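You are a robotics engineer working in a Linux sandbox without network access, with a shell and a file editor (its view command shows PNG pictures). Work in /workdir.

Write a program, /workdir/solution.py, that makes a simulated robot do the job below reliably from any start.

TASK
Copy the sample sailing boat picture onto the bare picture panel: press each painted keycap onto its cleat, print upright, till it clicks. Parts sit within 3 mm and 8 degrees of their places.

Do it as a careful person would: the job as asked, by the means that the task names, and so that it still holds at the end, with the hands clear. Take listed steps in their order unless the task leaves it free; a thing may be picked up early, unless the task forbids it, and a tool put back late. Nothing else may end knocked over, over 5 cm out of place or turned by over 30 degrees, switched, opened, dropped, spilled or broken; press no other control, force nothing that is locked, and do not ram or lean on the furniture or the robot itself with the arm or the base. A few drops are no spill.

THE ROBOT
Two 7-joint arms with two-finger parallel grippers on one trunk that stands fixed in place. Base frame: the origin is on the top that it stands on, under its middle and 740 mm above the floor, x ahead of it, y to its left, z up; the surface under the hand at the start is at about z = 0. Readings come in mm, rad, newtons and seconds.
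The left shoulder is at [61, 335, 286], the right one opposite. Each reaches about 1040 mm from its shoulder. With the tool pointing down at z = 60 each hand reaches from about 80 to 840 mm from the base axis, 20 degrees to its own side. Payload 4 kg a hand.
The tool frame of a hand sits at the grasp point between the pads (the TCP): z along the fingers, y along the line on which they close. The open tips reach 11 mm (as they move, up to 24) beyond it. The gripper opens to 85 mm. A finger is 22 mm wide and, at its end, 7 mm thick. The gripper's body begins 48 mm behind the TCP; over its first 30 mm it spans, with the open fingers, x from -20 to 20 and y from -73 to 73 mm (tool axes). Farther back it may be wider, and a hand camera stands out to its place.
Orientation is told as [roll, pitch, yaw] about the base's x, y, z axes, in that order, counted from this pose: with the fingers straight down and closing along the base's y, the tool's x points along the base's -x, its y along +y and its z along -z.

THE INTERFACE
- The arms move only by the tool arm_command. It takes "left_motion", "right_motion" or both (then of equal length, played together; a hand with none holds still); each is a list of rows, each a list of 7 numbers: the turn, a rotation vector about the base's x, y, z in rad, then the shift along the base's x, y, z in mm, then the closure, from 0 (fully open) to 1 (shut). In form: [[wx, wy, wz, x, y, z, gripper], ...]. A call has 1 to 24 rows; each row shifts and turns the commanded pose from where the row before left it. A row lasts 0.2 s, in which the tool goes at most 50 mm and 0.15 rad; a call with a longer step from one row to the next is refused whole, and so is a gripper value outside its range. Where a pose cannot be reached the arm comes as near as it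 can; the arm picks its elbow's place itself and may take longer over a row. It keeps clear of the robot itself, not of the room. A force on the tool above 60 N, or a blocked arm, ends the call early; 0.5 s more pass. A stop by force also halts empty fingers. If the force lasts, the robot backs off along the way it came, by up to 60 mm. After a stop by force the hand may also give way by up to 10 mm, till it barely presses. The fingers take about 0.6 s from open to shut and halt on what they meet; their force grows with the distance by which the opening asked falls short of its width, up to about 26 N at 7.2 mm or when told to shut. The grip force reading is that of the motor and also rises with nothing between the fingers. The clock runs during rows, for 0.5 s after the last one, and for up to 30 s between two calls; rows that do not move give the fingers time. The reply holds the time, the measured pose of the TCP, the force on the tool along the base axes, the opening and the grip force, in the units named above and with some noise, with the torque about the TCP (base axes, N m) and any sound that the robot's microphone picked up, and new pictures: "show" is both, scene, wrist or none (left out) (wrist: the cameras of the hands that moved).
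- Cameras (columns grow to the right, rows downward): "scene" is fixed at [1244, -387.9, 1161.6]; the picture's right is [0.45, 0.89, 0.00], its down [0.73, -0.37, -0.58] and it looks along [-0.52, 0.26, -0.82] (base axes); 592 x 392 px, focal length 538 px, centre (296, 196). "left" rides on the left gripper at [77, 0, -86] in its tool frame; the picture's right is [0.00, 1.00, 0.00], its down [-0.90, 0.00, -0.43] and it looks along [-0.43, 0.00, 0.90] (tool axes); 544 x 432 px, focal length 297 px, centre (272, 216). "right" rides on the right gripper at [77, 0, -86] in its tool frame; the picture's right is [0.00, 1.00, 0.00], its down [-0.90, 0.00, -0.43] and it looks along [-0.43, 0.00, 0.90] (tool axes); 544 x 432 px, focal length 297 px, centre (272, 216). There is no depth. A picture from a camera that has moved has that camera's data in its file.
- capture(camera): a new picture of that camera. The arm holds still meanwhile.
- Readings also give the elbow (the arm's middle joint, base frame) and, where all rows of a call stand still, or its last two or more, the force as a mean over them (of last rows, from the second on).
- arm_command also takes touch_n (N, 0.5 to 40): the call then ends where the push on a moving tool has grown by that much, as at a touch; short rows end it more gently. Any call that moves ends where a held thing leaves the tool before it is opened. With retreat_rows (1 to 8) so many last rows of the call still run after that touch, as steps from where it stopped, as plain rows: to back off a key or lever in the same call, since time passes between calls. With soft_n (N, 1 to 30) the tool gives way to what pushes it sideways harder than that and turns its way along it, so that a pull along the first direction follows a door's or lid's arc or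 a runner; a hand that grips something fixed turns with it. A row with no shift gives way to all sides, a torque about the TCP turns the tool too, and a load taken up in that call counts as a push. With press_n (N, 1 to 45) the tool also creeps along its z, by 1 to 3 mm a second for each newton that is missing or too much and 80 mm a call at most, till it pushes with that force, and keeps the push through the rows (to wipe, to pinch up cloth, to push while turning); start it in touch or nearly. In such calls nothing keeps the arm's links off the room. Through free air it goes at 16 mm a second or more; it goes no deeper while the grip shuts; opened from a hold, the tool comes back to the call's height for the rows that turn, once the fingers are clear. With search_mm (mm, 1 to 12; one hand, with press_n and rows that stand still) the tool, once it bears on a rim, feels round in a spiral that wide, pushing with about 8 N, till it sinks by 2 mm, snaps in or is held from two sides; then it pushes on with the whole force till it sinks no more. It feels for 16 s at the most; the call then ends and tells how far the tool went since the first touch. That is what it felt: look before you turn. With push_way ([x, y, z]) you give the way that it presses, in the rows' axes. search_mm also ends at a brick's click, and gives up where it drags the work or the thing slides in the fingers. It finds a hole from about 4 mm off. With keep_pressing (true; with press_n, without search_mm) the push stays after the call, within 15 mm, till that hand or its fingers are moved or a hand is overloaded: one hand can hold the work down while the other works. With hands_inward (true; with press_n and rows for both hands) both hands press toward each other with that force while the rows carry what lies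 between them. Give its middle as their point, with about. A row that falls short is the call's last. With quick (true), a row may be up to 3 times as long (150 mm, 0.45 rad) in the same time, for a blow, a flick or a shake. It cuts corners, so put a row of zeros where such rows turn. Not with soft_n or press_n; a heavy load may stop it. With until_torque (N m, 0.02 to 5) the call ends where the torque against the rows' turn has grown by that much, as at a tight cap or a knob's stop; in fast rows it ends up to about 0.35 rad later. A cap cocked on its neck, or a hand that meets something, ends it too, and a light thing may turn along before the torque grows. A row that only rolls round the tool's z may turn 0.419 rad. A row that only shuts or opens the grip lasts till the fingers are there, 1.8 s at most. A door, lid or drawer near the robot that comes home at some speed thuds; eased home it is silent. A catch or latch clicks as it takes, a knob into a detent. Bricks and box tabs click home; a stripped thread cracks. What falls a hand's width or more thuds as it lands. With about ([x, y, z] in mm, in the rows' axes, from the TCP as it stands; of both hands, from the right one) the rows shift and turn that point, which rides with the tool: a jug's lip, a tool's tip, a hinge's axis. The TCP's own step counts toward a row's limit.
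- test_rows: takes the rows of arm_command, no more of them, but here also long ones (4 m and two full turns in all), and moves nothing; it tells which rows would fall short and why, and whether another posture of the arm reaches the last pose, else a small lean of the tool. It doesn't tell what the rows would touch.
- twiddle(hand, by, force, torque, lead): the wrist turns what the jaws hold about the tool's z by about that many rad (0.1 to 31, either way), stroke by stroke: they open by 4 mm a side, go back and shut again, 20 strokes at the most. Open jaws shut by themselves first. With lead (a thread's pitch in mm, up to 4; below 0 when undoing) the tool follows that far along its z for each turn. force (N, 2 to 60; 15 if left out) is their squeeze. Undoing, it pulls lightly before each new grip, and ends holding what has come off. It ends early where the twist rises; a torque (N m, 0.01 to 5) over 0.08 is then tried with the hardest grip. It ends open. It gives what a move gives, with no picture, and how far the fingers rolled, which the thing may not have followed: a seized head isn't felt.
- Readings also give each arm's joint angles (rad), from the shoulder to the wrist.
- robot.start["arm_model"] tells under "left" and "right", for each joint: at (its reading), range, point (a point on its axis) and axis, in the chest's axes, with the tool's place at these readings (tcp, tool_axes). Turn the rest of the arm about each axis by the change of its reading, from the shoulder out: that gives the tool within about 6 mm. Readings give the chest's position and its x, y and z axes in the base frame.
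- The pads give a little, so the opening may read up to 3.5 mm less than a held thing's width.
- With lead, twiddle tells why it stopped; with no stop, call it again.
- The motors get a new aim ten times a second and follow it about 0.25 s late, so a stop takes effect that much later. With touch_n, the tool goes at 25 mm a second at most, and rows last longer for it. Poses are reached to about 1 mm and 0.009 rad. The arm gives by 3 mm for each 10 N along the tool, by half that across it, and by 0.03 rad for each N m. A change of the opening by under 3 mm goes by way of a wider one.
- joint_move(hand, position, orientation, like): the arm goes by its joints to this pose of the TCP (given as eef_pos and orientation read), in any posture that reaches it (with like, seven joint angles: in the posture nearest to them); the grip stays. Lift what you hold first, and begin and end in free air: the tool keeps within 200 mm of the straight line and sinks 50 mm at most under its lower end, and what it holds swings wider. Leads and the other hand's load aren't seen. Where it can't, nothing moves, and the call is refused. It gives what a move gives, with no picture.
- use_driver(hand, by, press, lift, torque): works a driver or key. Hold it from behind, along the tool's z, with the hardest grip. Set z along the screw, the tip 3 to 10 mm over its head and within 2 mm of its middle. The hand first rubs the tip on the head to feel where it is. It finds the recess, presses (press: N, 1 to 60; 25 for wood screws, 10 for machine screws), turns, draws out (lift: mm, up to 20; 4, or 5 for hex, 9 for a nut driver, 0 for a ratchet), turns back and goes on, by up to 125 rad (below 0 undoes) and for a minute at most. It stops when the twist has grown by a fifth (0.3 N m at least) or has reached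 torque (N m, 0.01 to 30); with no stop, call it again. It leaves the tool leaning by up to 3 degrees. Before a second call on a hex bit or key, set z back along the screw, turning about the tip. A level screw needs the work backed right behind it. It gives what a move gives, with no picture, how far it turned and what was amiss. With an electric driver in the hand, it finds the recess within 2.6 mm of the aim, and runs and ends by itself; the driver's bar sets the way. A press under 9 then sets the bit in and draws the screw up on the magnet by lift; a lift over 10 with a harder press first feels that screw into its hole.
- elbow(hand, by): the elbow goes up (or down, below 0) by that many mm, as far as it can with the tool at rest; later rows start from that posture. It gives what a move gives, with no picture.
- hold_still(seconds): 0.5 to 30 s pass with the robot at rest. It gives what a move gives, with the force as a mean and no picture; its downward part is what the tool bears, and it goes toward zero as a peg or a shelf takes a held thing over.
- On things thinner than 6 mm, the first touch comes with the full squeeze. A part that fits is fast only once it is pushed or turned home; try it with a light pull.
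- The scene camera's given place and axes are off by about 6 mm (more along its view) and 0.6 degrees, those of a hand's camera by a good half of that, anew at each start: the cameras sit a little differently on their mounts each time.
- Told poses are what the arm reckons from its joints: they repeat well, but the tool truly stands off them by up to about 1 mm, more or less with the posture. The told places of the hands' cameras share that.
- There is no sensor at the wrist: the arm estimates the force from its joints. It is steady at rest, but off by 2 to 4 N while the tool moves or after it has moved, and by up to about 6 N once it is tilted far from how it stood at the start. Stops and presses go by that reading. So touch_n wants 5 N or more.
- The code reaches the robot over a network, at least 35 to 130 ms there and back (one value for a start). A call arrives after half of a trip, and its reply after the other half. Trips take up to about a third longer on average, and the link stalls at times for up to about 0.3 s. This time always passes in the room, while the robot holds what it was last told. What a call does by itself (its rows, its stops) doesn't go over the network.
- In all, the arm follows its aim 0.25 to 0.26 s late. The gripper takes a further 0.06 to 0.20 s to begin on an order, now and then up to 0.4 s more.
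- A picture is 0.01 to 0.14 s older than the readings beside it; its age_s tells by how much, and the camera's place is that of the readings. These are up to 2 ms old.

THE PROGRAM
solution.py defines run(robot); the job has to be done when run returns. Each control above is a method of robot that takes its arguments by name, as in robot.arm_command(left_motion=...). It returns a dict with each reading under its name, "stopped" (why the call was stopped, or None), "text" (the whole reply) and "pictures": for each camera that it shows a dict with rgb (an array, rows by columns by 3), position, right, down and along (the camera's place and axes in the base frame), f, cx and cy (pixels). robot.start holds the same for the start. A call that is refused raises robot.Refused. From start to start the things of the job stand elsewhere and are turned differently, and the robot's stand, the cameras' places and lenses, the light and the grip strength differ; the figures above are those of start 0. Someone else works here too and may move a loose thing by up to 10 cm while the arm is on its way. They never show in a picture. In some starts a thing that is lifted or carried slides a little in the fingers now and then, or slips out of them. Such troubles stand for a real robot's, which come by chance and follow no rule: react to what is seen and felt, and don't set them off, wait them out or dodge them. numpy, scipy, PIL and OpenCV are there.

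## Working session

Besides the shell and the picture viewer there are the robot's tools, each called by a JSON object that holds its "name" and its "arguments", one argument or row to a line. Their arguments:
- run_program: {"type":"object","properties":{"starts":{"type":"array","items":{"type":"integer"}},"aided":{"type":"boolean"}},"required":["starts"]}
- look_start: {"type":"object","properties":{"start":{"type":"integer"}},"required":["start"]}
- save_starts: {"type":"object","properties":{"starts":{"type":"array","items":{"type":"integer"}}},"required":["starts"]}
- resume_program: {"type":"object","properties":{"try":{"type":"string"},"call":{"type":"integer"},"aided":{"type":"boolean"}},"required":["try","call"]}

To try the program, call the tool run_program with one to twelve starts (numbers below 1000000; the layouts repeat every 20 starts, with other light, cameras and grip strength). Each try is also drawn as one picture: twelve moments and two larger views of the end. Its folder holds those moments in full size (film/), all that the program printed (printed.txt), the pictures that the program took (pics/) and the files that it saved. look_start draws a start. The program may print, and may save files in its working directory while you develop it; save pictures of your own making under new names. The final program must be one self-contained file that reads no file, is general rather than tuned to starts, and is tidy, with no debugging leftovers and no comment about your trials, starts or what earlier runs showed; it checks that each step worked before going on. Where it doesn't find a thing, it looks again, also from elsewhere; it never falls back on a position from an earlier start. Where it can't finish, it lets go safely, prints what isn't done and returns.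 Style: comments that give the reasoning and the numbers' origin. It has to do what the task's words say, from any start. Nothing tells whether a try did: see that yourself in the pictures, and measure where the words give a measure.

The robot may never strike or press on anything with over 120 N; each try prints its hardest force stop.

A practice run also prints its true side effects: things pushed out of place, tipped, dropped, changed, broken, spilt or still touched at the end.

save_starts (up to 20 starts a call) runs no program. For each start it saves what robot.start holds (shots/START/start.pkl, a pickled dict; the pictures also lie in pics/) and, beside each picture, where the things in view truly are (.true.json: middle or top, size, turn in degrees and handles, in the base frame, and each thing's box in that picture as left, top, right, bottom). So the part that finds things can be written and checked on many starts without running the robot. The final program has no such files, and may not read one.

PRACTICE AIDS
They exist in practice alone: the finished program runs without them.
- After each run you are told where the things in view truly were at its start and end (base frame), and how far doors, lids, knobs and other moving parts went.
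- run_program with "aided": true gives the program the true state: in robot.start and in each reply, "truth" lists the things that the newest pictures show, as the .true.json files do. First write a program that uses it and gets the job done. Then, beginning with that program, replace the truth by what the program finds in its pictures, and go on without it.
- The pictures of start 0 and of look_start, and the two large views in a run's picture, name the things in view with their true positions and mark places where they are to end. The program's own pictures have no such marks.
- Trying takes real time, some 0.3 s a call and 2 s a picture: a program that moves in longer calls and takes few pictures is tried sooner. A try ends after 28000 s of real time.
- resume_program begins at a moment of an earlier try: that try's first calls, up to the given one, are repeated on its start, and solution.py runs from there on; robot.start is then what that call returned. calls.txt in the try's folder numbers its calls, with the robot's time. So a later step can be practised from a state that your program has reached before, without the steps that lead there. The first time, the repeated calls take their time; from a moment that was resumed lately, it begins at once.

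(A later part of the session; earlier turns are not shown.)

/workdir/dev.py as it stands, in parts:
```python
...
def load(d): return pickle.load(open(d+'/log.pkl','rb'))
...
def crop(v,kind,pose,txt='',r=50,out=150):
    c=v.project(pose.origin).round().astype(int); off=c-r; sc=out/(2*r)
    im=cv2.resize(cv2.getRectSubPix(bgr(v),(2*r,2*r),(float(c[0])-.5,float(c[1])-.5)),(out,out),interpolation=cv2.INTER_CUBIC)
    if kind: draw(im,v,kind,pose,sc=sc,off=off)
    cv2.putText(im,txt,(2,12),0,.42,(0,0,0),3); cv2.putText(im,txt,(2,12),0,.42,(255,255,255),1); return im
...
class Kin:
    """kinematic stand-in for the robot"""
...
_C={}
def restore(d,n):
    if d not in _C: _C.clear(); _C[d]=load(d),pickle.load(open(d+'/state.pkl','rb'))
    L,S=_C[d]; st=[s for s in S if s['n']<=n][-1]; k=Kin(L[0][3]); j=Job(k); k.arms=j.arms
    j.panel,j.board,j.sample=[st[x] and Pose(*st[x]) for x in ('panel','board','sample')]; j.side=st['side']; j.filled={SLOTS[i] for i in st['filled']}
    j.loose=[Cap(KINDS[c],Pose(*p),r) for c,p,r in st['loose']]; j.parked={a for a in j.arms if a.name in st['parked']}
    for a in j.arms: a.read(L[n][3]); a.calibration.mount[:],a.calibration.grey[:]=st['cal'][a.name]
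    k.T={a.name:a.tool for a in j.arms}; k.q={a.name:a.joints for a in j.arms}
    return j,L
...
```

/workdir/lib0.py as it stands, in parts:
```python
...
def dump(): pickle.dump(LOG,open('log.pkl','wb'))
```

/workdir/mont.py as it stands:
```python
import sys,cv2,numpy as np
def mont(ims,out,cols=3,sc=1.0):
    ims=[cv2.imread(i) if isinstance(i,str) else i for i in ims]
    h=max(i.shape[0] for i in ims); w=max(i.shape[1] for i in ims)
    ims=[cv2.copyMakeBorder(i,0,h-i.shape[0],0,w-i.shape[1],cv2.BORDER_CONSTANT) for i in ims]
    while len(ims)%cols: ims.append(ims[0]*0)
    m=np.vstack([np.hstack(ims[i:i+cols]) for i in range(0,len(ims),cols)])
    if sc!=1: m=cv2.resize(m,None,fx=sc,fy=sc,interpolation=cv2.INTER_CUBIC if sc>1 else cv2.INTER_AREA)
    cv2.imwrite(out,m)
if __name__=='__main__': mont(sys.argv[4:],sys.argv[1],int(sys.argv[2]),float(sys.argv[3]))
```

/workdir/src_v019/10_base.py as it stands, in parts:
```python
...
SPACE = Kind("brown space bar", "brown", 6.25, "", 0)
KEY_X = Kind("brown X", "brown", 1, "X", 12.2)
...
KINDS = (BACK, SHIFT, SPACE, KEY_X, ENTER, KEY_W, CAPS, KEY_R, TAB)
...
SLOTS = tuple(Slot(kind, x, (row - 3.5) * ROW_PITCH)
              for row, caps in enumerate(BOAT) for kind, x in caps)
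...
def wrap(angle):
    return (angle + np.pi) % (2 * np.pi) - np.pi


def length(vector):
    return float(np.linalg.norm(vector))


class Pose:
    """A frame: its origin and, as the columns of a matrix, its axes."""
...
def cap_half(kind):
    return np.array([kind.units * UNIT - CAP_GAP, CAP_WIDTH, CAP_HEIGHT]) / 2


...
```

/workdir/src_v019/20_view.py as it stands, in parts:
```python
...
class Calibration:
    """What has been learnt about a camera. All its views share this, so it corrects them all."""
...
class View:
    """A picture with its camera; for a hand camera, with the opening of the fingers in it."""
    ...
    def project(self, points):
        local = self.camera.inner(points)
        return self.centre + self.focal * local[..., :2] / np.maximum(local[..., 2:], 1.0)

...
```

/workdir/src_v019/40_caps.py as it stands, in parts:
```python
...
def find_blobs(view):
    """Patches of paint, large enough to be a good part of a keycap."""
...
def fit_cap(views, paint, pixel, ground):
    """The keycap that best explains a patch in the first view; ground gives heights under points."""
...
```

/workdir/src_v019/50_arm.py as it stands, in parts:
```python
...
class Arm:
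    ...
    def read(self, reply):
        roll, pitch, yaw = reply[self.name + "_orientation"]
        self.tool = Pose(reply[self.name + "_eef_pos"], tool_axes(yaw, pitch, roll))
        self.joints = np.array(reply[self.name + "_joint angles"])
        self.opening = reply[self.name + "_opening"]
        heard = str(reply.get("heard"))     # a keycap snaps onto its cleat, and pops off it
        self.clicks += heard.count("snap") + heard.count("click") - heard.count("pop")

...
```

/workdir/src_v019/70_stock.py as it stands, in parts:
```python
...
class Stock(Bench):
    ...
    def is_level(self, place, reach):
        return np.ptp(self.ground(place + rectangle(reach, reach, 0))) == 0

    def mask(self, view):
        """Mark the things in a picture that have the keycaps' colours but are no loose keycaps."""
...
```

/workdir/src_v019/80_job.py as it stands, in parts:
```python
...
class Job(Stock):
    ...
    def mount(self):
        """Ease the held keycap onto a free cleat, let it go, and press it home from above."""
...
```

```bash
cd /workdir && cat src/55_hold.py src/70_stock.py; sed -n 128,252p src/40_caps.py
```

```text
# ---------------------------------------------------------------------------------------------
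# Ways to hold a keycap and to set it down
# ---------------------------------------------------------------------------------------------

TIP_CLEARANCE = 3.5             # the fingertips stay so far above a keycap's lower edge
STAND_OFF = 48.0                # back from a hold, the keycap is in full view between the fingers
LEANS = (0, 0.2, -0.2, 0.35, -0.35, 0.5, -0.5, 0.65, -0.65, 0.8, 0.95)      # the camera dips below 0

# tool: where the hand takes it; grip: the keycap's pose in the tool's frame; width: between the
# shut fingers; opening: on the way in; fair: it can go onto its cleat as it is held.
Hold = namedtuple("Hold", "tool grip width opening cost fair")


def backed_off(tool, distance=STAND_OFF):
    return tool @ Pose([0, 0, -distance])


def holds(cap):
    """All ways to take a keycap. The plainest, from above across its middle, costs least.

    Leaning lets the hand reach farther or turn a keycap over. Where the fingers cannot stand
    square to it either, they come askew and square it up as they shut.
    """
    half, axes = cap_half(cap.kind), cap.pose.axes
    upright = cap.pose.tilt < 0.8
    vertical = int(np.argmax(np.abs(axes[2])))
    down = -np.sign(axes[2, vertical]) * axes[:, vertical]
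    for index, sign in itertools.product({0, 1, 2} - {vertical}, (1, -1)):
        width, across = 2 * half[index], sign * axes[:, index]
        if width > 60:
            continue
        along, spare = np.cross(down, across), max(half[3 - index - vertical] - 10, 3)
        yaw, slope = np.arctan2(-across[0], across[1]), np.arcsin(across[2])
        askew = [(slope, 0)] + [(slope / 2, 0), (0, 0)] * int(abs(slope) > 0.1)
        askew += [(0, skew) for skew in (0.3, -0.3, 0.55, -0.55, 0.75, -0.75) if abs(skew) < spare / 8]
        for (roll, skew), lean in itertools.product(askew, LEANS):
            tool = about_z(yaw + skew) @ about_x(roll) @ about_y(lean) @ FINGERS_DOWN
            hinge = np.cross(across, tool[:, 1])
            amiss = np.arcsin(min(length(hinge), 1))
            squared = turn(hinge * amiss / max(length(hinge), 1e-9))
            slant = np.arcsin(tool[:, 2] @ squared @ along)
            # A slanting pad grips with its low corner, so that goes toward the keycap's middle.
            depth = half[vertical] - TIP_CLEARANCE - max(PAD_HALF_WIDTH * abs(np.sin(slant)) - 1, 0)
            ahead = (6 if upright else 2) * np.clip(slant / 0.5, -1, 1)
            opening = width / np.cos(amiss) + 2 * PAD_HALF_WIDTH * np.tan(abs(skew))
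            for slide in np.array([0, 0.5, -0.5, 1, -1]) * spare:
                tips = cap.pose.origin + slide * along + squared @ (depth * down + ahead * along)
                pose = Pose(tips - tip_reach(width - 2) * tool[:, 2], tool)
                held = Pose(cap.pose.origin + slide * (along - squared @ along), squared @ axes)
                fair = upright and index == 1 and amiss < 0.15 and abs(slant) < 0.37 and abs(slide) < 9
                cost = (0.4 * abs(lean) + 0.6 * abs(slant) * upright + 1.5 * amiss
                        + 0.3 * abs(slide) / spare)
                yield Hold(pose, pose.inverse() @ held, width, opening, cost, fair)


def with_room(hold, obstacles):
    """The hold with the fingers as wide and as deep as the things around allow, or None."""
    for lift, margin in itertools.product((0, 1.5, 3, 4.5), (7, 4.5, 2.5)):
        tool, opening = hold.tool.shifted(lift * UP), hold.opening + 2 * margin
        stages = [(tool, opening), (tool, hold.width - 2), (backed_off(tool, 15), opening),
                  (backed_off(tool, 30), opening), (backed_off(tool), FULL_OPENING)]
        if all(obstacles.hand_gap(pose, hand_balls(width)) > 1.5 for pose, width in stages):
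            return hold._replace(tool=tool, grip=tool.inverse() @ hold.tool @ hold.grip, opening=opening)
    return None


def set_down_leans(kind, grip):
    """(cost, pitch, roll) of the hand for setting down a keycap, the best outcome first.

    Let go within 30 degrees of lying on a face, it settles on that face: it balances at 50.
    Each quarter turn that is then still needed to bring its print up counts against the lean.
    """
    pitches = np.arange(-0.7, 1.06, 0.05)
    leans = [(pitch, 0.0) for pitch in pitches]
    ups = np.c_[np.sin(pitches), np.zeros(len(pitches)), -np.cos(pitches)] @ grip.axes
    options = []
    for face, quarters in enumerate((0, 2, 1, 1, 1, 1)):
        if face in (3, 5) and kind.units > 1:       # it would not stand on its end
            continue
        off = np.arccos(np.clip(-ups @ Likeness(kind).normals[face], -1, 1))
        costs = 3 * quarters + 2 * off + 3 * np.maximum(pitches - 0.85, 0)
        options += [(cost, *lean) for cost, lean, angle in zip(costs, leans, off) if angle < 0.52]
    return sorted(options)


# ---------------------------------------------------------------------------------------------
# Keeping track of the loose keycaps
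# ---------------------------------------------------------------------------------------------

CAP_RATING = 0.3                # a keycap at its true pose rates 0.5 to 0.85
SEEN_RATING = 0.15              # on the panel, whose glow tints it, 0.25 and more


class Stock(Bench):
    """The bench with the keycaps that lie about on it."""

    def __init__(self, robot):
        super().__init__(robot)
        self.loose = []

    def panel_boxes(self):
        body = (self.panel @ Pose([0, 0, -PANEL_SIZE[2] / 2]), PANEL_SIZE / 2 + [1, 1, 0])
        bars = [(self.panel @ Pose(middle), half + [1, 1, 0]) for middle, half in frame_bars()]
        mounted = [(self.panel @ seat(slot), cap_half(slot.kind) - [CAP_TAPER, CAP_TAPER, 0])
                   for slot in self.filled]
        cleats = [(self.panel @ Pose([slot.x, slot.y, 0]), [*cap_half(slot.kind)[:2] - CLEAT_INSET, CLEAT_HEIGHT])
                  for slot in SLOTS]
        return [body] + bars + mounted + cleats

    def clutter(self, without=None):
        """Boxes round all that stands or lies on the table and the board."""
        return self.tall_boxes() + self.panel_boxes() + [
            (cap.pose, cap_half(cap.kind) + [0.5, 0.5, 0]) for cap in self.loose if cap is not without]

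    def obstacles(self, without=None):
        board = (self.board @ Pose([0, 0, -BOARD_SIZE[2] / 2]), BOARD_SIZE / 2 + [0.5, 0.5, 0])
        return Obstacles(self.clutter(without) + [board])

    def ground(self, points):
        """The height of the table, the board or the panel under each of these points."""
        def over(thing, size):
            return np.all(np.abs(thing.inner(points)[..., :2]) < size[:2] / 2, axis=-1)

        return np.maximum(FACE_Z * over(self.panel, PANEL_SIZE), BOARD_SIZE[2] * over(self.board, BOARD_SIZE))

    def is_level(self, place, reach):
        return np.ptp(self.ground(place + rectangle(reach, reach, 0))) == 0

    def mask(self, view):
        """Mark the things in a picture that have the keycaps' colours but are no loose keycaps."""
        for pose, half in self.tall_boxes()[:-1]:
            view.mark_known(pose.outer(box_corners(half)))
        for middle, half in frame_bars():
            view.mark_known(self.panel.outer(middle + box_corners(half + 1.5)))
        view.mark_known(self.panel.outer(MAST * [2, 1, 1]))
        for slot in self.filled:
            view.mark_known((self.panel @ seat(slot)).outer(box_corners(cap_half(slot.kind) + 1)))

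    def in_full_view(self, view, cap):
        pixels = view.project(cap.pose.outer(cap_corners(cap.kind)))
        sight = np.linspace(cap.pose.origin, view.camera.origin, 40)
        return bool(view.shows(pixels).all()) and Obstacles(self.clutter(cap)).gap(sight) > 0

    def take_stock(self, view):
        """Bring the list of loose keycaps up to date with a picture."""
        self.mask(view)
        self.loose = [cap for cap in self.loose
                      if not self.in_full_view(view, cap) or paint_share(view, cap.kind, cap.pose) > 0.15]
        for blob in find_blobs(view):
            place = view.on_plane(blob.pixel, CAP_HEIGHT)
            on_table = 20 < place[0] < 1020 and -380 < self.side * place[1] < WALL_Y - 20
            if not on_table or length(place - view.camera.origin) > 480:     # beyond, a keycap is 10 pixels
                continue
            # Glare makes a white patch on any paint.
            listed = [Likeness(cap.kind).rating(view, cap.pose) for cap in self.loose
                      if blob.paint in (cap.kind.paint, "white") and self.covers(view, cap, blob.pixel)]
            if listed and (max(listed) > CAP_RATING or not view.shows(blob.hull, 3).all()):
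                continue
            cap = fit_cap([view], blob.paint, blob.pixel, self.ground)
            if cap.rating > CAP_RATING + 0.1:
                self.note(cap)

    @staticmethod
    def covers(view, cap, pixel):
        outline = cv2.convexHull(view.project(cap.pose.outer(cap_corners(cap.kind))).astype(np.float32))
        return cv2.pointPolygonTest(outline, tuple(map(float, pixel)), False) >= 0

    def note(self, cap):
        """List a keycap in place of any that was thought to lie there."""
        def within(a, b):
            return np.all(np.abs(b.pose.inner(a.pose.origin)) < cap_half(b.kind) + 3)

        self.loose = [old for old in self.loose if not (within(old, cap) or within(cap, old))] + [cap]

    def forget(self, cap):
        self.loose = [old for old in self.loose if old is not cap]

    def identify(self, views, cap):
        """Measure anew the keycap of this paint that lies nearest to where cap was seen."""
        self.take_stock(views[0])
        self.forget(cap)
        expected = views[0].project(cap.pose.origin)
        blobs = sorted((blob for blob in find_blobs(views[0]) if blob.paint == cap.kind.paint
                        and length(blob.pixel - expected) < 40 + cap_half(cap.kind)[0]),
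                       key=lambda blob: length(blob.pixel - expected))
        # Shade may break up its patch, or a neighbour run into it; so the old place is tried too.
        for pixel in [blob.pixel for blob in blobs[:1]] + [expected]:
            found = fit_cap(views, cap.kind.paint, pixel, self.ground)
            if found.rating > CAP_RATING:
                self.note(found)
                return found
        return None

    def free_spots(self, arm, kind):
        """Level places with room round them, best where the arm can lean every way."""
        clutter, reach = Obstacles(self.clutter()), cap_half(kind)[0]
        spots = []
        for x, y in grid(range(200, 720, 25), range(-280, 200, 25)):
            spot = np.array([x, self.side * y, 0.0])
            spot[2] = self.ground(spot)
            room = clutter.gap(spot[None] + 10 * UP, table=False) - reach
            if self.is_level(spot, reach + 20) and spot[2] < FACE_Z and room > 20:
                spots.append((abs(length((spot - arm.shoulder)[:2]) - 480) - 2 * min(room, 100), spot))
        chosen = []
        for _, spot in sorted(spots, key=lambda pair: pair[0]):
            if all(length(spot - other) > 60 for other in chosen):
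                chosen.append(spot)
        return chosen[:6]


                seen = view.shows(pixels, 0)
                area = worth * facing[:, face] * seen.mean(1)
                evidence += area * (correlation(sample(view.tones[0], pixels), pattern, seen, 0.05) - 0.25)
                most += 0.75 * area
        return evidence, most

    def score(self, views, patterns=True):
        return lambda origins, axes: sum(self.weigh(view, origins, axes, patterns)[0] for view in views)

    def rating(self, view, pose):
        """The share of the possible evidence that one pose has; a mere glimpse rates low."""
        evidence, most = self.weigh(view, pose.origin[None], pose.axes[None])
        return float(evidence[0] / max(most[0], self.areas.sum() / 4))


def find_blobs(view):
    """Patches of paint, large enough to be a good part of a keycap."""
    blobs, coloured = [], np.zeros(view.rgb.shape[:2], np.uint8)
    for paint, likeness in view.paints.items():
        # White comes last, as the prints on the other paints are white too.
        mask = ((likeness > 0.6) & (coloured == 0)).astype(np.uint8)
        mask = cv2.morphologyEx(mask, cv2.MORPH_OPEN, np.ones((2, 2), np.uint8))
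        mask = cv2.morphologyEx(mask, cv2.MORPH_CLOSE, np.ones((5, 5), np.uint8))
        for outline in cv2.findContours(mask, cv2.RETR_EXTERNAL, cv2.CHAIN_APPROX_SIMPLE)[0]:
            hull = cv2.convexHull(outline)
            pixel = np.array(cv2.minAreaRect(hull)[0])
            scale = view.camera.inner(view.on_plane(pixel, CAP_HEIGHT))[2] / view.focal
            if cv2.contourArea(outline) > max(20, 45 / scale ** 2):
                blobs.append(Blob(paint, pixel, hull[:, 0]))
                cv2.fillConvexPoly(coloured, hull, 1)
                cv2.polylines(coloured, [hull], True, 1, 4)
    return blobs


def resting(kind, place, ground, yaw, tilt):
    """Pose of a keycap that lies on one of its faces on level ground."""
    axes = about_z(yaw) @ about_x(tilt)
    return Pose([place[0], place[1], ground - np.min(cap_corners(kind) @ axes[2])], axes)


def turned_alike(kind, pose):
    """The poses that give the same shape, but another way up of the print."""
    count = 4 if kind.units == 1 else 2
    return [pose @ level(0, 0, 0, 2 * np.pi * k / count) for k in range(count)]


def fit_cap(views, paint, pixel, ground):
    """The keycap that best explains a patch in the first view; ground gives heights under points."""
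    def best(results):
        return max(results, key=lambda result: result[1])

    def judged(kind, pose, value):
        """A pose that would topple off an edge, or that cuts into one, counts for less."""
        corners = pose.outer(cap_corners(kind) * (1 - 3 / cap_half(kind)))
        lowest = pose.outer(cap_corners(kind))[:, 2].min()
        under = ground(pose.origin + rectangle(3, 3, 0)).max()
        sound = under > lowest - 1 and ground(corners).max() < lowest + 1
        return pose, value if sound else value - 0.2 * abs(value), kind

    def read_print(kind, pose, spread):
        score = Likeness(kind).score(views)
        pose, _ = best(climb(score, guess, spread, 4, 30) for guess in turned_alike(kind, pose))
        return climb(score, pose, spread, 6, 40)

    places = [(z, views[0].on_plane(pixel, z + 0.6 * CAP_HEIGHT)) for z in (0, BOARD_SIZE[2], FACE_Z)]
    places = [(z, place) for z, place in places if z in ground(place + rectangle(15, 15, 0))] or places
    rough = []
    for kind in (kind for kind in KINDS if kind.paint == paint):
        score = Likeness(kind).score(views, patterns=False)
        slide = 1.0 + 0.06 * cap_half(kind)[0]
        for tilt, (z, place) in itertools.product(RESTING_TILTS, places):
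            guesses = [resting(kind, place + [dx, dy, 0], z, yaw, tilt)
                       for dx, dy in ((0, 0), (3, 0), (-3, 0), (0, 3), (0, -3))
                       for yaw in np.radians(np.arange(0, 360 if tilt == ON_ITS_SIDE else 180, 10))]
            guess = guesses[np.argmax(rate(score, guesses))]
            rough.append(judged(kind, *climb(score, guess, [slide, slide, 0, 0, 0, 0.08], 5, 40)))
    rough.sort(key=lambda result: -result[1])
    results = [judged(kind, *read_print(kind, pose, [0.5, 0.5, 0, 0, 0, 0.03])) for pose, _, kind in rough[:4]]
    for start, _, kind in rough[:3] if len(views) > 1 else ():
        # Two views also tell a keycap that leans on something. More freedom always fits a
        # little better, so such a pose has to win by a margin.
        score = Likeness(kind).score(views, patterns=False)
        pose, _ = climb(score, start, [1.5, 1.5, 2.5, 0.25, 0.25, 0.08], 12, 60)
        pose, value = read_print(kind, pose, [0.4, 0.4, 0.5, 0.04, 0.04, 0.02])
        corners = pose.outer(cap_corners(kind))
        beneath = ground(corners)
        # It has to bear on something: on the panel, that may be a cleat or another keycap.
        if -3 < np.min(corners[:, 2] - beneath) < 3 + CAP_HEIGHT * (beneath.max() == FACE_Z):
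            results.append((pose, value - 0.08 * abs(value), kind))
    pose, _, kind = best(results)
    return Cap(kind, pose, min(Likeness(kind).rating(view, pose) for view in views))


def paint_share(view, kind, pose):
    """How much of a keycap at this pose shows its paint; it bears a pose that is some mm off."""
    return float(np.mean(sample(view.paints[kind.paint], view.project(pose.outer(Likeness(kind).skin)))))


def fit_held(view, kind, tool, grip):
    """A held keycap's pose in the tool's frame, and its rating.

    Between the pads it can only slide and swing in their plane. The hand's shadow hides its
    paint there, so this goes by the print and by the three edges that run from pad to pad.
    One picture cannot tell how deep it sits as well: that stays as given.
    """
    x, _, z = cap_half(kind)
    near = np.sign(grip.axes[0, 0])         # the end that faces the camera
    edges = np.array([[near * along, across, height] for across in np.linspace(-5, 5, 7)
                      for along, height in ((x, -z), (x - CAP_TAPER, z), (CAP_TAPER - x, z))])
    slides, swings = grid(np.arange(-9, 9.1, 0.2), np.arange(-0.3, 0.31, 0.01)).T
    origins = grip.origin + np.outer(slides, grip.axes[:, 0])
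    axes = turn(np.outer(swings, [0, 1, 0])) @ grip.axes
    pixels = project_many(view, tool.outer(origins), tool.axes @ axes, edges)
    ratings = sample(view.creases, pixels)[..., 2].mean(1)
    # Of poses that fit alike, the least changed one wins.
    values = ratings - 0.04 * np.log1p((slides / 2) ** 2) - 0.08 * np.log1p((swings / 0.04) ** 2)
    if kind.legend:
        best = np.argsort(-values)[:500]
        points, ink, _ = Likeness(kind).patterns[1]
        shades = sample(view.tones[0], project_many(view, tool.outer(origins[best]), tool.axes @ axes[best], points))
        values[best] += 0.5 * np.maximum(correlation(shades, ink, np.ones_like(shades), 0.05), 0)
    best = np.argmax(values)
    return Pose(origins[best], axes[best]), float(ratings[best])
```

```bash
cd /workdir && cat dev.py ed.py; sed -n 1,128p src/40_caps.py
```

```text
import pickle,time,json,glob,sys
from mont import mont
exec(''.join(open(f).read() for f in sorted(glob.glob('src/*.py'))))
np.set_printoptions(precision=2,suppress=True,linewidth=200)
def load(d): return pickle.load(open(d+'/log.pkl','rb'))
def pics(L,tag,mounts=None,hand=None):
    mounts=mounts or {'left':np.zeros(6),'right':np.zeros(6)}
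    return [View(p,mkcal(mounts,k),r[k+'_opening']) for t,n,kw,r,dt in L if t==tag for k,p in r.get('pictures',{}).items() if k!='scene' and hand in(None,k)]
def bgr(v): return v.rgb[...,::-1].copy()
DS=['runs/005_start15','runs/006_start3']+sorted(glob.glob('runs/007_*'))
def true_panel(L):
    t=L[0][3]['truth'][0]; return level(*t['centre'][:2],FACE_Z,np.radians(t['yaw']))
def calib(L):
    M={'left':np.zeros(6),'right':np.zeros(6)}; out={}
    for h in M:
        V=pics(L,'cal',M,h)+pics(L,'sweep',M,h)[1:3]
        out[h]=fit_outlines(V,true_panel(L),panel_solids(()),(9,6,4,2,2),True)+(V,)
    return M,out
import os
def scene(d):
    """log, mounts, panel, sample, board"""
    L=load(d); f=d+'/geo.pkl'
    if not os.path.exists(f):
        M,out=calib(L); P=out['left'][0]; side=1 if np.cos(P.yaw)>0 else -1
        S,r=spot_sample(pics(L,'sample',M)[-1],side)
        B,q=spot_board(pics(L,'sweep',M),P,side)
        pickle.dump((M,[(x.origin,x.axes) for x in (P,S,B)],q),open(f,'wb'))
    M,G,q=pickle.load(open(f,'rb'))
    return (L,M,*[Pose(*g) for g in G])
TK=[BACK]*3+[SHIFT]*2+[SPACE]+[KEY_X]*2+[ENTER]*2+[CAPS,KEY_R,ENTER,KEY_W,CAPS]
def flat_pose(t):
    c=np.array(t['centre'],float); c[2]=6.5 if c[2]<11 else 15.5
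    return Pose(c,about_z(np.radians(t['yaw'])))

def mkcal(M,k):
    c=Calibration(); c.mount=M[k]; c.grey=GREY.setdefault((id(M),k),np.zeros(2)); KEEP.append(M); return c
GREY={}; KEEP=[]
def draw(im,v,kind,pose,col=(0,255,0),sc=1,off=(0,0)):
    px=((v.project(pose.outer(cap_corners(kind)))-off+.5)*sc-.5)
    for a,b in CAP_EDGES: cv2.line(im,tuple((px[a]*8).astype(int).tolist()),tuple((px[b]*8).astype(int).tolist()),(0,0,255) if {a,b}=={6,7} else col,1,cv2.LINE_AA,3)
def crop(v,kind,pose,txt='',r=50,out=150):
    c=v.project(pose.origin).round().astype(int); off=c-r; sc=out/(2*r)
    im=cv2.resize(cv2.getRectSubPix(bgr(v),(2*r,2*r),(float(c[0])-.5,float(c[1])-.5)),(out,out),interpolation=cv2.INTER_CUBIC)
    if kind: draw(im,v,kind,pose,sc=sc,off=off)
    cv2.putText(im,txt,(2,12),0,.42,(0,0,0),3); cv2.putText(im,txt,(2,12),0,.42,(255,255,255),1); return im
PC=dict(blue=(255,0,0),green=(0,255,0),red=(0,0,255),brown=(0,140,200),white=(255,255,255))
def paintim(v): return np.clip(sum(im[...,None]*np.array(PC[k]) for k,im in v.paints.items()),0,255).astype(np.uint8)
def setgrey(L,M,P,B):
    rnd=np.random.default_rng(0)
    for h in M:
        V=pics(L,'sweep',M,h); pts=B.outer(np.c_[rnd.uniform(-1,1,(2000,2))*[390,150],np.zeros(2000)]); pts=pts[np.abs(P.inner(pts)[:,0])>170]
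        V[0].grey[:]=np.median(np.vstack([sample(np.dstack(v.tones[1:]),px)[v.shows(px)] for v in V for px in [v.project(pts)]]),0)
def heldview(o):
    c=Calibration(); c.mount,c.grey=o['cal']; v=View(o['pic'],c,o['op']); T=Pose(*o['T']); P=Pose(*o['panel'])
    a=np.arcsin(np.radians(o['zx'])); z=np.array([np.sin(a),0,-np.cos(a)]); y=np.array([0,np.sign(T.axes[:,1]@P.axes[:,1]),0])
    return v,KINDS[o['k']],T,Pose(o['prior'],np.c_[np.cross(y,z),y,z])
class Kin:
    """kinematic stand-in for the robot"""
    class Refused(Exception): pass
    def __init__(s,start): s.start=start; s.t=0; s.swings=0
    def reply(s):
        r=dict(stopped=None,pictures={})
        for a in s.arms:
            T=s.T[a.name]; r[a.name+'_eef_pos']=T.origin; r[a.name+'_orientation']=tool_angles(T.axes)[::-1]; r[a.name+'_joint angles']=s.q[a.name]; r[a.name+'_opening']=85
            C=T@Pose(CAMERA,np.array([[0,1,0],[-.9,0,-.43],[-.43,0,.9]]).T)
            r['pictures'][a.name]=dict(rgb=np.zeros((432,544,3)),position=C.origin,right=C.axes[:,0],down=C.axes[:,1],along=C.axes[:,2],f=297,cx=272,cy=216)
        return r
    def arm_command(s,**kw):
        a=[a for a in s.arms if a.name+'_motion' in kw][0]; T,q=s.T[a.name],s.q[a.name]
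        for r in kw[a.name+'_motion']:
            assert length(r[3:6])<50 and (length(r[:3])<.15), r
            T=Pose(T.origin+r[3:6],turn(r[:3])@T.axes); s.t+=.2
            for _ in range(3): q=q+a.step_toward(q,T)
        s.T[a.name],s.q[a.name]=T,q; s.t+=.6; return s.reply()
    def joint_move(s,hand,position,orientation,like):
        s.t+=1+3*np.abs(s.q[hand]-like).max(); s.swings+=1
        s.q[hand]=np.array(like); s.T[hand]=Pose(position,tool_axes(*orientation[::-1])); return s.reply()
_C={}
def restore(d,n):
    if d not in _C: _C.clear(); _C[d]=load(d),pickle.load(open(d+'/state.pkl','rb'))
    L,S=_C[d]; st=[s for s in S if s['n']<=n][-1]; k=Kin(L[0][3]); j=Job(k); k.arms=j.arms
    j.panel,j.board,j.sample=[st[x] and Pose(*st[x]) for x in ('panel','board','sample')]; j.side=st['side']; j.filled={SLOTS[i] for i in st['filled']}
    j.loose=[Cap(KINDS[c],Pose(*p),r) for c,p,r in st['loose']]; j.parked={a for a in j.arms if a.name in st['parked']}
    for a in j.arms: a.read(L[n][3]); a.calibration.mount[:],a.calibration.grey[:]=st['cal'][a.name]
    k.T={a.name:a.tool for a in j.arms}; k.q={a.name:a.joints for a in j.arms}
    return j,L
def viewat(j,L,n):
    r=L[n][3]; a=[a for a in j.arms if a.name in r['pictures']][0]; return View(r['pictures'][a.name],a.calibration,r[a.name+'_opening'])
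import re
def sub(path,old,new,count=1):
    s=open(path).read(); assert old in s,(path,old[:60]); open(path,'w').write(s.replace(old,new,count))
def setdef(path,name,new):
    """replace a def/class (top level or method) by new text"""
    L=open(path).read().split('\n')
    idx=[i for i,l in enumerate(L) if re.match(r'\s*(def|class) '+name+r'\b',l)]; assert len(idx)==1,(name,idx)
    i=idx[0]; ind=len(L[i])-len(L[i].lstrip()); j=i+1
    while j<len(L) and (not L[j].strip() or len(L[j])-len(L[j].lstrip())>ind): j+=1
    while not L[j-1].strip(): j-=1
    if not new.strip():
        while j<len(L) and not L[j].strip(): j+=1
        L[i:j]=[]
    else: L[i:j]=new.strip('\n').split('\n')
    open(path,'w').write('\n'.join(L))
# ---------------------------------------------------------------------------------------------
# Finding keycaps
# ---------------------------------------------------------------------------------------------

# The bold type of the prints: each letter's width and strokes, in hundredths of an em.
LETTERS = {
    "B": (72, "14,0 14,63 45,63 56,57 56,46 45,37 14,37 47,36 60,27 60,14 48,6 14,6"),
    "C": (72, "62,53 52,62 35,64 18,56 11,35 18,13 35,5 52,7 63,18"),
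    "E": (67, "56,63 14,63 14,6 57,6 | 14,35 52,35"),
    "R": (72, "14,0 14,69 14,63 46,63 59,56 59,41 46,32 14,32 | 42,32 62,0"),
    "S": (67, "54,55 45,63 24,64 13,55 15,43 50,31 57,20 48,6 22,5 10,15"),
    "T": (54, "7,63 54,63 | 30,63 30,0"),
    "W": (94, "6,73 26,0 47,69 68,0 88,73"),
    "X": (67, "7,75 62,-6 | 60,75 5,-6"),
    "a": (56, "12,41 17,48 34,48 42,38 43,6 50,4 | 42,29 20,28 10,18 12,7 24,4 41,16"),
    "b": (61, "14,0 14,69 | 15,38 26,48 42,47 50,34 50,18 42,5 26,4 15,14"),
    "c": (56, "45,40 38,48 22,48 11,36 11,16 22,4 38,4 46,13"),
    "e": (56, "11,28 46,28 42,43 29,49 15,43 11,28 14,10 29,4 44,10"),
    "f": (33, "16,0 16,62 22,67 28,67 | 7,48 27,48"),
    "h": (61, "14,0 14,69 | 15,34 28,48 42,47 48,36 48,0"),
    "i": (28, "14,0 14,47 | 14,67 14,68"),
    "k": (56, "14,0 14,69 | 44,49 17,24 | 28,30 48,0"),
    "n": (61, "14,0 14,47 | 15,34 28,48 42,47 48,36 48,0"),
    "p": (61, "14,-15 14,47 | 15,38 26,48 42,47 50,34 50,18 42,5 26,4 15,14"),
    "r": (39, "14,0 14,47 | 15,32 24,46 32,48"),
    "s": (56, "44,42 35,49 19,48 11,39 17,30 40,23 45,14 36,4 19,4 10,11"),
    "t": (33, "17,59 16,10 21,4 26,4 | 7,48 26,48"),
}
STROKE_WIDTH, LETTER_HEIGHT = 13, 69

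# A keycap's faces (underside, top, four sides) and edges, by the numbers of its corners.
CAP_FACES = ((3, 2, 1, 0), (4, 5, 6, 7), (0, 1, 5, 4), (1, 2, 6, 5), (2, 3, 7, 6), (3, 0, 4, 7))
CAP_EDGES = np.array([pair for pair in itertools.combinations(range(8), 2)
                      if sum(set(pair) <= set(face) for face in CAP_FACES) == 2])
EDGE_FACES = np.array([[set(edge) <= set(face) for edge in CAP_EDGES] for face in CAP_FACES], int)
ON_ITS_SIDE = np.pi / 2 + np.arctan(CAP_TAPER / CAP_HEIGHT)
RESTING_TILTS = (0.0, ON_ITS_SIDE, np.pi)

Cap = namedtuple("Cap", "kind pose rating")
Blob = namedtuple("Blob", "paint pixel hull")


def grid(us, vs):
    return np.array(list(itertools.product(us, vs)))


def print_pattern(kind):
    """Points on a keycap's top and how bright its print makes them."""
    canvas, left, baseline = np.zeros((200, 400), np.uint8), 60, 65
    for letter in kind.legend:
        width, strokes = LETTERS[letter]
        for stroke in strokes.split("|"):
            points = np.array([point.split(",") for point in stroke.split()], np.int32)
            cv2.polylines(canvas, [points + np.int32([left, baseline])], False, 255, STROKE_WIDTH - 1)
        left += width
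    canvas[baseline + LETTER_HEIGHT:] = 0           # strokes end square, which tells X from X on its side
    if "p" not in kind.legend:
        canvas[:baseline] = 0
    x, y, width, height = cv2.boundingRect(canvas)
    reach = np.minimum(cap_half(kind)[:2] - CAP_TAPER - 0.8, [width * kind.em / 200 + 1.5, 5.5])
    step = 0.45 if len(kind.legend) == 1 else 0.7
    flat = grid(np.arange(-reach[0], reach[0], step), np.arange(-reach[1], reach[1], step))
    blurred = cv2.GaussianBlur(canvas / np.float32(255), (0, 0), 4)         # as a camera shows it
    ink = sample(blurred, flat * 100 / kind.em + [x + (width - 1) / 2, y + (height - 1) / 2])
    return np.c_[flat, np.full(len(flat), CAP_HEIGHT / 2)], -ink if kind.paint == "white" else ink


@cache
class Likeness:
    """Rates how well poses of one kind of keycap explain a picture, in mm2 of evidence."""

    EDGE_STEPS = np.linspace(0.12, 0.88, 7, dtype=np.float32)[:, None]
    EDGE_WORTH = 2.5            # an edge counts as a strip of paint so many mm wide
    PRINT_WORTH = 2.5           # and a print as so many times its area

    def __init__(self, kind):
        self.kind, self.corners = kind, cap_corners(kind)
        skin, self.face_of, areas, normals = [], [], [], []
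        for number, face in enumerate(CAP_FACES):
            a, b, c, d = self.corners[list(face)]
            counts = [int(np.clip(length(side) / 3, 4, 14)) for side in (b - a, d - a)]
            u, v = grid(*[(np.arange(n) + 0.5) / n for n in counts]).T[..., None]
            skin.append((1 - v) * (a + u * (b - a)) + v * (d + u * (c - d)))
            across = np.cross(c - a, d - b) / 2
            normals.append(across / length(across))
            areas += [length(across) / len(u)] * len(u)
            self.face_of += [number] * len(u)
        self.skin, self.areas, self.normals = np.vstack(skin), np.array(areas), np.array(normals)
        self.middles = self.corners[np.array(CAP_FACES)].mean(1)
        x, y, z = cap_half(kind)
        flat = grid(np.linspace(0.8 - x, x - 0.8, 14), np.linspace(0.8 - y, y - 0.8, 12))
        rim = np.any(np.abs(flat) > [x - 2.5, y - 2.5], axis=1)
        # Patterns by face: the light rim round the hollow underside, and the print on top.
        self.patterns = [(np.c_[flat, np.full(len(flat), -z)], rim.astype(np.float32), 2 * x * y)]
        # How far white passes for the paint: by half where there may be glare, fully on the print.
        top = np.array(self.face_of) == 1
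        self.pallor = 0.5 * top
        if kind.legend:
            points, ink = print_pattern(kind)
            self.patterns.append((points, ink, self.PRINT_WORTH * np.prod(np.ptp(points[:, :2], axis=0))))
            self.pallor[top & (np.abs(self.skin[:, 0]) < points[:, 0].max())] = 1

    def weigh(self, view, origins, axes, patterns=True):
        """The evidence for each pose, and the most that there could be."""
        eye = np.einsum("nij,ni->nj", axes, view.camera.origin - origins)[:, None] - self.middles
        facing = np.maximum(np.sum(eye * self.normals, 2) / np.linalg.norm(eye, axis=2), 0)

        pixels = project_many(view, origins, axes, self.skin)
        paint = sample(view.paints[self.kind.paint], pixels) + self.pallor * sample(view.paints["white"], pixels)
        area = facing[:, self.face_of] * self.areas * view.shows(pixels)
        evidence, most = np.sum(area * (2 * np.minimum(paint, 1) - 1), 1), area.sum(1)

        ends = project_many(view, origins, axes, self.corners)[:, CAP_EDGES]
        along = ends[:, :, 1] - ends[:, :, 0]
        pixels = ends[:, :, :1] + self.EDGE_STEPS * along[:, :, None]
        span = np.linalg.norm(along, axis=2, keepdims=True) + 1e-6
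        u, v = along[..., :1] / span, along[..., 1:] / span
        uu, uv, vv = np.moveaxis(sample(view.creases, pixels), -1, 0)
        faces_seen = ((facing > 0.05) @ EDGE_FACES)[..., None]
        millimetres = span * np.linalg.norm(eye[:, :1], axis=2, keepdims=True) / view.focal
        area = self.EDGE_WORTH * millimetres / len(self.EDGE_STEPS) * (faces_seen > 0) * view.shows(pixels)
        evidence += np.sum(area * (uu * v * v - 2 * uv * u * v + vv * u * u - 0.15), (1, 2))
        most += 0.85 * area.sum((1, 2))

        for face, (points, pattern, worth) in enumerate(self.patterns if patterns else ()):
            if facing[:, face].any():
                pixels = project_many(view, origins, axes, points)
                seen = view.shows(pixels, 0)
```

```bash
cd /workdir && cat > t21.py <<'EOF'
# study results vs truth
exec(open('dev.py').read())
import re
E=[]
for d in sorted(glob.glob(sys.argv[1])):
    L=load(d)
    for line in open(d+'/trace.txt'):
        m=re.match(r'\s*[\d.]+ #(\d+) study \((.*?) \[(.*?)\] yaw (\S+) tilt (\S+) r ([\d.]+)',line)
        if not m: continue
        n=int(m[1]); p=np.array(m[3].split(),float); tr=L[n][3].get('truth') or []
        t=min(tr,key=lambda t:length(p-t['centre']),default=None)
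        if t is None or length(p-t['centre'])>15:
            if float(m[6])<0.5: print(d[5:],n,m[2],'no truth',m[5],m[6])
            continue
        e=p-t['centre']; E.append(e)
        if length(e)>2.2 or abs(float(m[5])-t['tilt'])>5 or float(m[6])<0.5: print(d[5:],n,m[2],e.round(1),'tilt',m[5],t['tilt'],'r',m[6])
print(len(E),np.mean(E,0),np.std(E,0))
EOF
python t21.py 'runs/019*'
```

```text
019_start1 271 brown space bar [ 2.5  1.6 -6.5] tilt 0 7 r 0.36
019_start1 342 white W no truth 0 0.48
019_start15 332 brown space bar [-1.5  1.  -0.5] tilt 180 0 r 0.48
019_start15 393 white W [-0.6 -0.4 -0.5] tilt 0 0 r 0.38
019_start15 493 white Enter [ 0.   0.  -0.3] tilt 100 100 r 0.44
019_start3 309 brown X [-0.2  1.  -0.5] tilt 0 0 r 0.48
019_start3 410 brown X [ 0.5  1.5 -0.5] tilt 180 180 r 0.37
019_start3 428 brown X [-0.1  0.4 -0.3] tilt 100 100 r 0.31
019_start7 429 white W [-0.7  0.5 -0.3] tilt 100 100 r 0.41
019_start8 377 red Caps [ 0.2 -3.2 -4.5] tilt 0 37 r 0.34
019_start8 457 blue Back [-1.3  2.   0.9] tilt 1 0 r 0.75
108 [ 0.08  0.33 -0.55] [0.73 0.66 0.72]
```

```bash
cd /workdir && cat > t22.py <<'EOF'
# collect the last identify of each study as a test case: cases.pkl
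exec(open('dev.py').read())
import re
out=pickle.load(open('cases.pkl','rb')) if os.path.exists('cases.pkl') else {}
for d in sorted(glob.glob(sys.argv[1])):
    for line in open(d+'/trace.txt'):
        m=re.match(r'\s*[\d.]+ #(\d+) identify 2 (.*?) \[(.*?)\] yaw (\S+) tilt (\S+) r ([\d.]+)',line)
        if not m: continue
        n=int(m[1]); p=np.array(m[3].split(),float); j,L=restore(d,n); tr=L[n][3].get('truth') or []
        t=min(tr,key=lambda t:length(p-t['centre']),default=None)
        if t is None or length(p-t['centre'])>15: continue
        if t['tilt']==0 and float(m[6])>0.55 and length(p-t['centre'])<2 and 'space' not in m[2] and j.is_level(p,25): continue
        cam=lambda i:np.array(list(L[i][3]['pictures'].values())[0]['position'])
        o=[i for i in range(n) if L[i][3].get('pictures') and length(cam(i)-cam(n))>45][-1]
        V=[]
        for i in (n,o):
            h=list(L[i][3]['pictures'])[0]; a=[a for a in j.arms if a.name==h][0]
            V.append((L[i][3]['pictures'][h],a.calibration.mount.copy(),a.calibration.grey.copy(),L[i][3][h+'_opening']))
        st=[s for s in _C[d][1] if s['n']<=n][-1]
        out[d[5:],n]=dict(V=V,st=st,p=p,t=t,name=m[2])
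pickle.dump(out,open('cases.pkl','wb')); print(len(out))
EOF
python t22.py 'runs/019*'
cat >> dev.py <<'EOF'
_S0=[]
def case(c):
    if not _S0: _S0.append(pickle.load(open('shots/0/start.pkl','rb')))
    j=Job(Kin(_S0[0])); st=c['st']
    j.panel,j.board,j.sample=[Pose(*st[x]) for x in ('panel','board','sample')]; j.side=st['side']; j.filled={SLOTS[i] for i in st['filled']}
    V=[]
    for pic,m,g,op in c['V']:
        k=Calibration(); k.mount[:]=m; k.grey[:]=g; V.append(View(pic,k,op)); j.mask(V[-1])
    kind=[k for k in KINDS if k.name==c['name']][0]
    e=V[0].project(c['p']); B=sorted((b for b in find_blobs(V[0]) if b.paint==kind.paint and length(b.pixel-e)<40+cap_half(kind)[0]),key=lambda b:length(b.pixel-e))
    return j,V,kind,B[0].pixel if B else e
EOF
cat > t23.py <<'EOF'
# regression of fit_cap on cases.pkl
exec(open('dev.py').read())
C=pickle.load(open('cases.pkl','rb')); ims=[]; t0=time.time(); E=[]
for k,c in C.items():
    if len(sys.argv)>1 and not eval(sys.argv[1]): continue
    j,V,kind,px=case(c); cap=fit_cap(V,kind.paint,px,j.ground); t=c['t']; e=cap.pose.origin-t['centre']; tilt=np.degrees(cap.pose.tilt)
    dy=np.degrees(wrap(cap.pose.yaw-np.radians(t['yaw']))) if t['tilt']<60 else 0
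    if kind in(SPACE,KEY_X): dy=(dy+90)%180-90
    E.append(e)
    if length(e)>2.2 or abs(tilt-t['tilt'])>5 or cap.rating<0.42 or abs(dy)>6 or cap.kind!=kind:
        print(k,cap.kind.name,e.round(1),'tilt %.0f/%d dyaw %.0f r %.2f'%(tilt,t['tilt'],dy,cap.rating))
        ims+=[crop(v,cap.kind,cap.pose,str(k[1]),r=int(max(45,2.4*cap_half(kind)[0])),out=280) for v in V]
print(len(E),np.std(E,0),'%.1f s each'%((time.time()-t0)/len(E)))
if ims: ims=ims[:16]; ims+=[ims[0]*0]*(-len(ims)%4); cv2.imwrite('m.png',np.vstack([np.hstack(ims[i:i+4]) for i in range(0,len(ims),4)]))
EOF
python t23.py
```

```text
67
('019_start1', 204) red Caps [ 1.2  3.1 -5.5] tilt 0/15 dyaw 176 r 0.43
('019_start1', 271) brown space bar [ 2.5  1.6 -6.5] tilt 0/7 dyaw -2 r 0.36
('019_start15', 332) brown space bar [-1.5  1.  -0.5] tilt 180/0 dyaw -0 r 0.48
('019_start15', 393) white W [-0.6 -0.4 -0.5] tilt 0/0 dyaw 0 r 0.38
('019_start3', 409) brown X [ 0.2  1.1 -0.5] tilt 180/180 dyaw 0 r 0.37
('019_start3', 410) brown X [ 0.5  1.5 -0.5] tilt 180/180 dyaw 0 r 0.37
('019_start3', 428) brown X [-0.1  0.4 -0.3] tilt 100/100 dyaw 0 r 0.31
('019_start7', 426) white W [-3.2  1.5 -0.3] tilt 100/100 dyaw 0 r 0.23
('019_start7', 427) white W [-1.4  1.4  1.1] tilt 93/100 dyaw 0 r 0.27
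('019_start7', 429) white W [-0.7  0.5 -0.3] tilt 100/100 dyaw 0 r 0.41
('019_start8', 373) red Caps [ 0.4 -3.  -3.3] tilt 100/37 dyaw 0 r 0.50
('019_start8', 377) red Caps [ 0.2 -3.2 -4.5] tilt 0/37 dyaw -1 r 0.34
('019_start8', 457) blue Back [-1.3  2.   0.9] tilt 1/0 dyaw 1 r 0.75
67 [0.84 0.96 1.19] 0.7 s each
```

View /workdir/m.png

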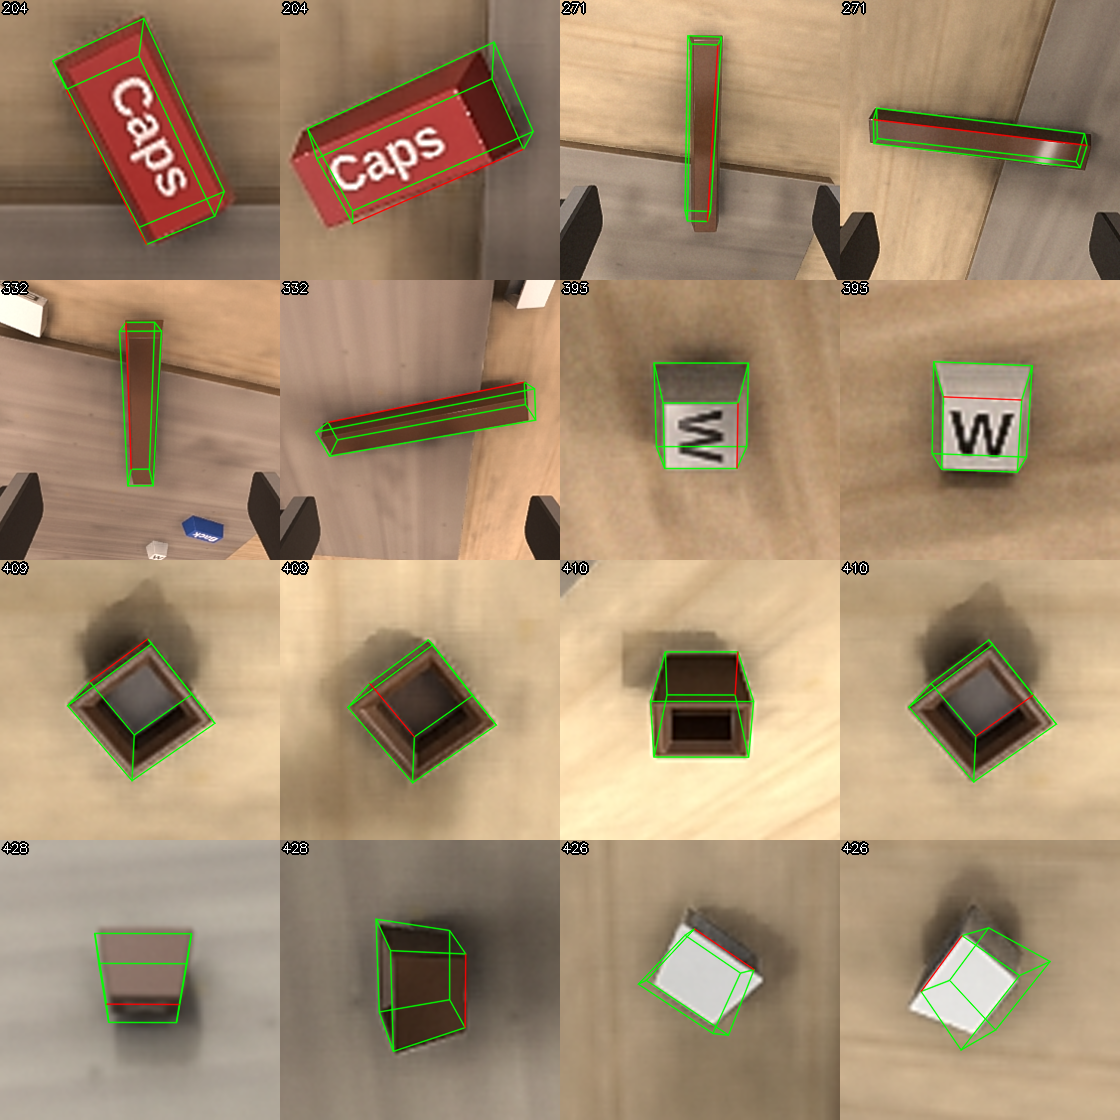

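```bash
cd /workdir; cat src/25_search.py; sed -n 1,166p src/10_base.py | grep -n "def \|^[A-Z_, ]* = " | cut -c1-150
```

```text
def project_many(view, origins, axes, points):
    """Pixels (poses, points, 2) of a thing's points for a whole batch of poses."""
    camera = view.camera
    turned = (axes.transpose(0, 2, 1) @ camera.axes).astype(np.float32)
    local = points.astype(np.float32) @ turned + camera.inner(origins).astype(np.float32)[:, None]
    scale = np.float32(view.focal) / np.maximum(local[..., 2:], 1)
    return local[..., :2] * scale + view.centre.astype(np.float32)


def correlation(values, pattern, weights, noise):
    """Weighted correlation of each row of values with a pattern; noise damps flat rows."""
    weights = weights.astype(np.float32)
    weights /= np.maximum(weights.sum(1, keepdims=True), 1e-6)
    values = values - np.sum(values * weights, 1, keepdims=True)
    pattern = pattern - np.sum(pattern * weights, 1, keepdims=True)
    return np.sum(weights * values * pattern, 1) / np.sqrt(
        (np.sum(weights * values ** 2, 1) + noise ** 2) * (np.sum(weights * pattern ** 2, 1) + 1e-3))


def climb(score, pose, spread, rounds, count=80):
    """Climb from a pose to the best one nearby by an evolution strategy.

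    score rates a batch of (origins, axes). spread is the first scatter of the shift and of the
    turn; it then takes the shape of the good steps, which lets it follow narrow ridges.
    """
    random = np.random.default_rng(0)
    spread = np.asarray(spread, float)
    weights = np.log(count // 5 + 0.5) - np.log(np.arange(count // 5) + 1)
    weights /= weights.sum()
    mean, shape = np.zeros(6), np.eye(6)
    best, best_value = pose, -np.inf
    for _ in range(rounds):
        steps = random.standard_normal((count, 6)) @ np.linalg.cholesky(shape).T
        steps[0] = 0
        changes = (mean + steps) * spread
        origins, axes = pose.origin + changes[:, :3], turn(changes[:, 3:]) @ pose.axes
        values = score(origins, axes)
        order = np.argsort(-values)[:len(weights)]
        if values[order[0]] > best_value:
            best, best_value = Pose(origins[order[0]], axes[order[0]]), float(values[order[0]])
        mean += weights @ steps[order]
        shape = 0.35 * shape + 0.65 * (steps[order].T * weights) @ steps[order]
    return best, best_value


def rate(score, poses):
    """Scores of a list of poses, in batches to bound the memory used."""
    origins, axes = np.array([p.origin for p in poses]), np.array([p.axes for p in poses])
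    return np.concatenate([score(origins[i:i + 200], axes[i:i + 200])
                           for i in range(0, len(poses), 200)])


17:UNIT = 19.05                    # keyboard pitch; a keycap is a number of units long, less a gap
18:CAP_GAP = 1.05
19:CAP_WIDTH = UNIT - CAP_GAP
20:CAP_HEIGHT = 13.0
21:CAP_TAPER = 2.3                 # each side leans in by 10 degrees
24:BACK = Kind("blue Back", "blue", 2, "Back", 10.8)
25:SHIFT = Kind("brown Shift", "brown", 2.75, "Shift", 10.8)
26:SPACE = Kind("brown space bar", "brown", 6.25, "", 0)
27:KEY_X = Kind("brown X", "brown", 1, "X", 12.2)
28:ENTER = Kind("white Enter", "white", 2, "Enter", 10.4)
29:KEY_W = Kind("white W", "white", 1, "W", 11.7)
30:CAPS = Kind("red Caps", "red", 2, "Caps", 8.8)
31:KEY_R = Kind("red R", "red", 1, "R", 12.2)
32:TAB = Kind("green Tab", "green", 1.5, "Tab", 10.7)
33:KINDS = (BACK, SHIFT, SPACE, KEY_X, ENTER, KEY_W, CAPS, KEY_R, TAB)
37:ROW_PITCH = 29.0
38:BOAT = (
49:SLOTS = tuple(Slot(kind, x, (row - 3.5) * ROW_PITCH)
52:BOARD_SIZE = np.array([800.0, 320.0, 9.0])      # the grey work board on the table
53:PANEL_SIZE = np.array([230.0, 276.0, 22.0])     # up to the orange face
54:FACE_Z = BOARD_SIZE[2] + PANEL_SIZE[2]
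55:FRAME_WIDTH, FRAME_HEIGHT = 10.0, 6.0           # the dark rim on that face
56:CLEAT_INSET, CLEAT_HEIGHT, CLEAT_CHAMFER = 3.0, 6.0, 1.2
63:UP = np.array([0.0, 0.0, 1.0])
66:def turn(vector):
71:def about_x(angle):
76:def about_y(angle):
81:def about_z(angle):
86:def angle_between(axes_a, axes_b):
90:def wrap(angle):
94:def length(vector):
101:    def __init__(self, origin, axes=np.eye(3)):
105:    def __matmul__(self, other):
108:    def inverse(self):
111:    def outer(self, points):
114:    def inner(self, points):
117:    def shifted(self, shift):
120:    def near(self, other, distance, angle):
124:    def yaw(self):
128:    def tilt(self):
132:def level(x, y, z, yaw):
136:def rectangle(half_x, half_y, z):
141:def cap_half(kind):
145:def cap_corners(kind):
151:def cleat_corners(slot):
162:def seat(slot):
```

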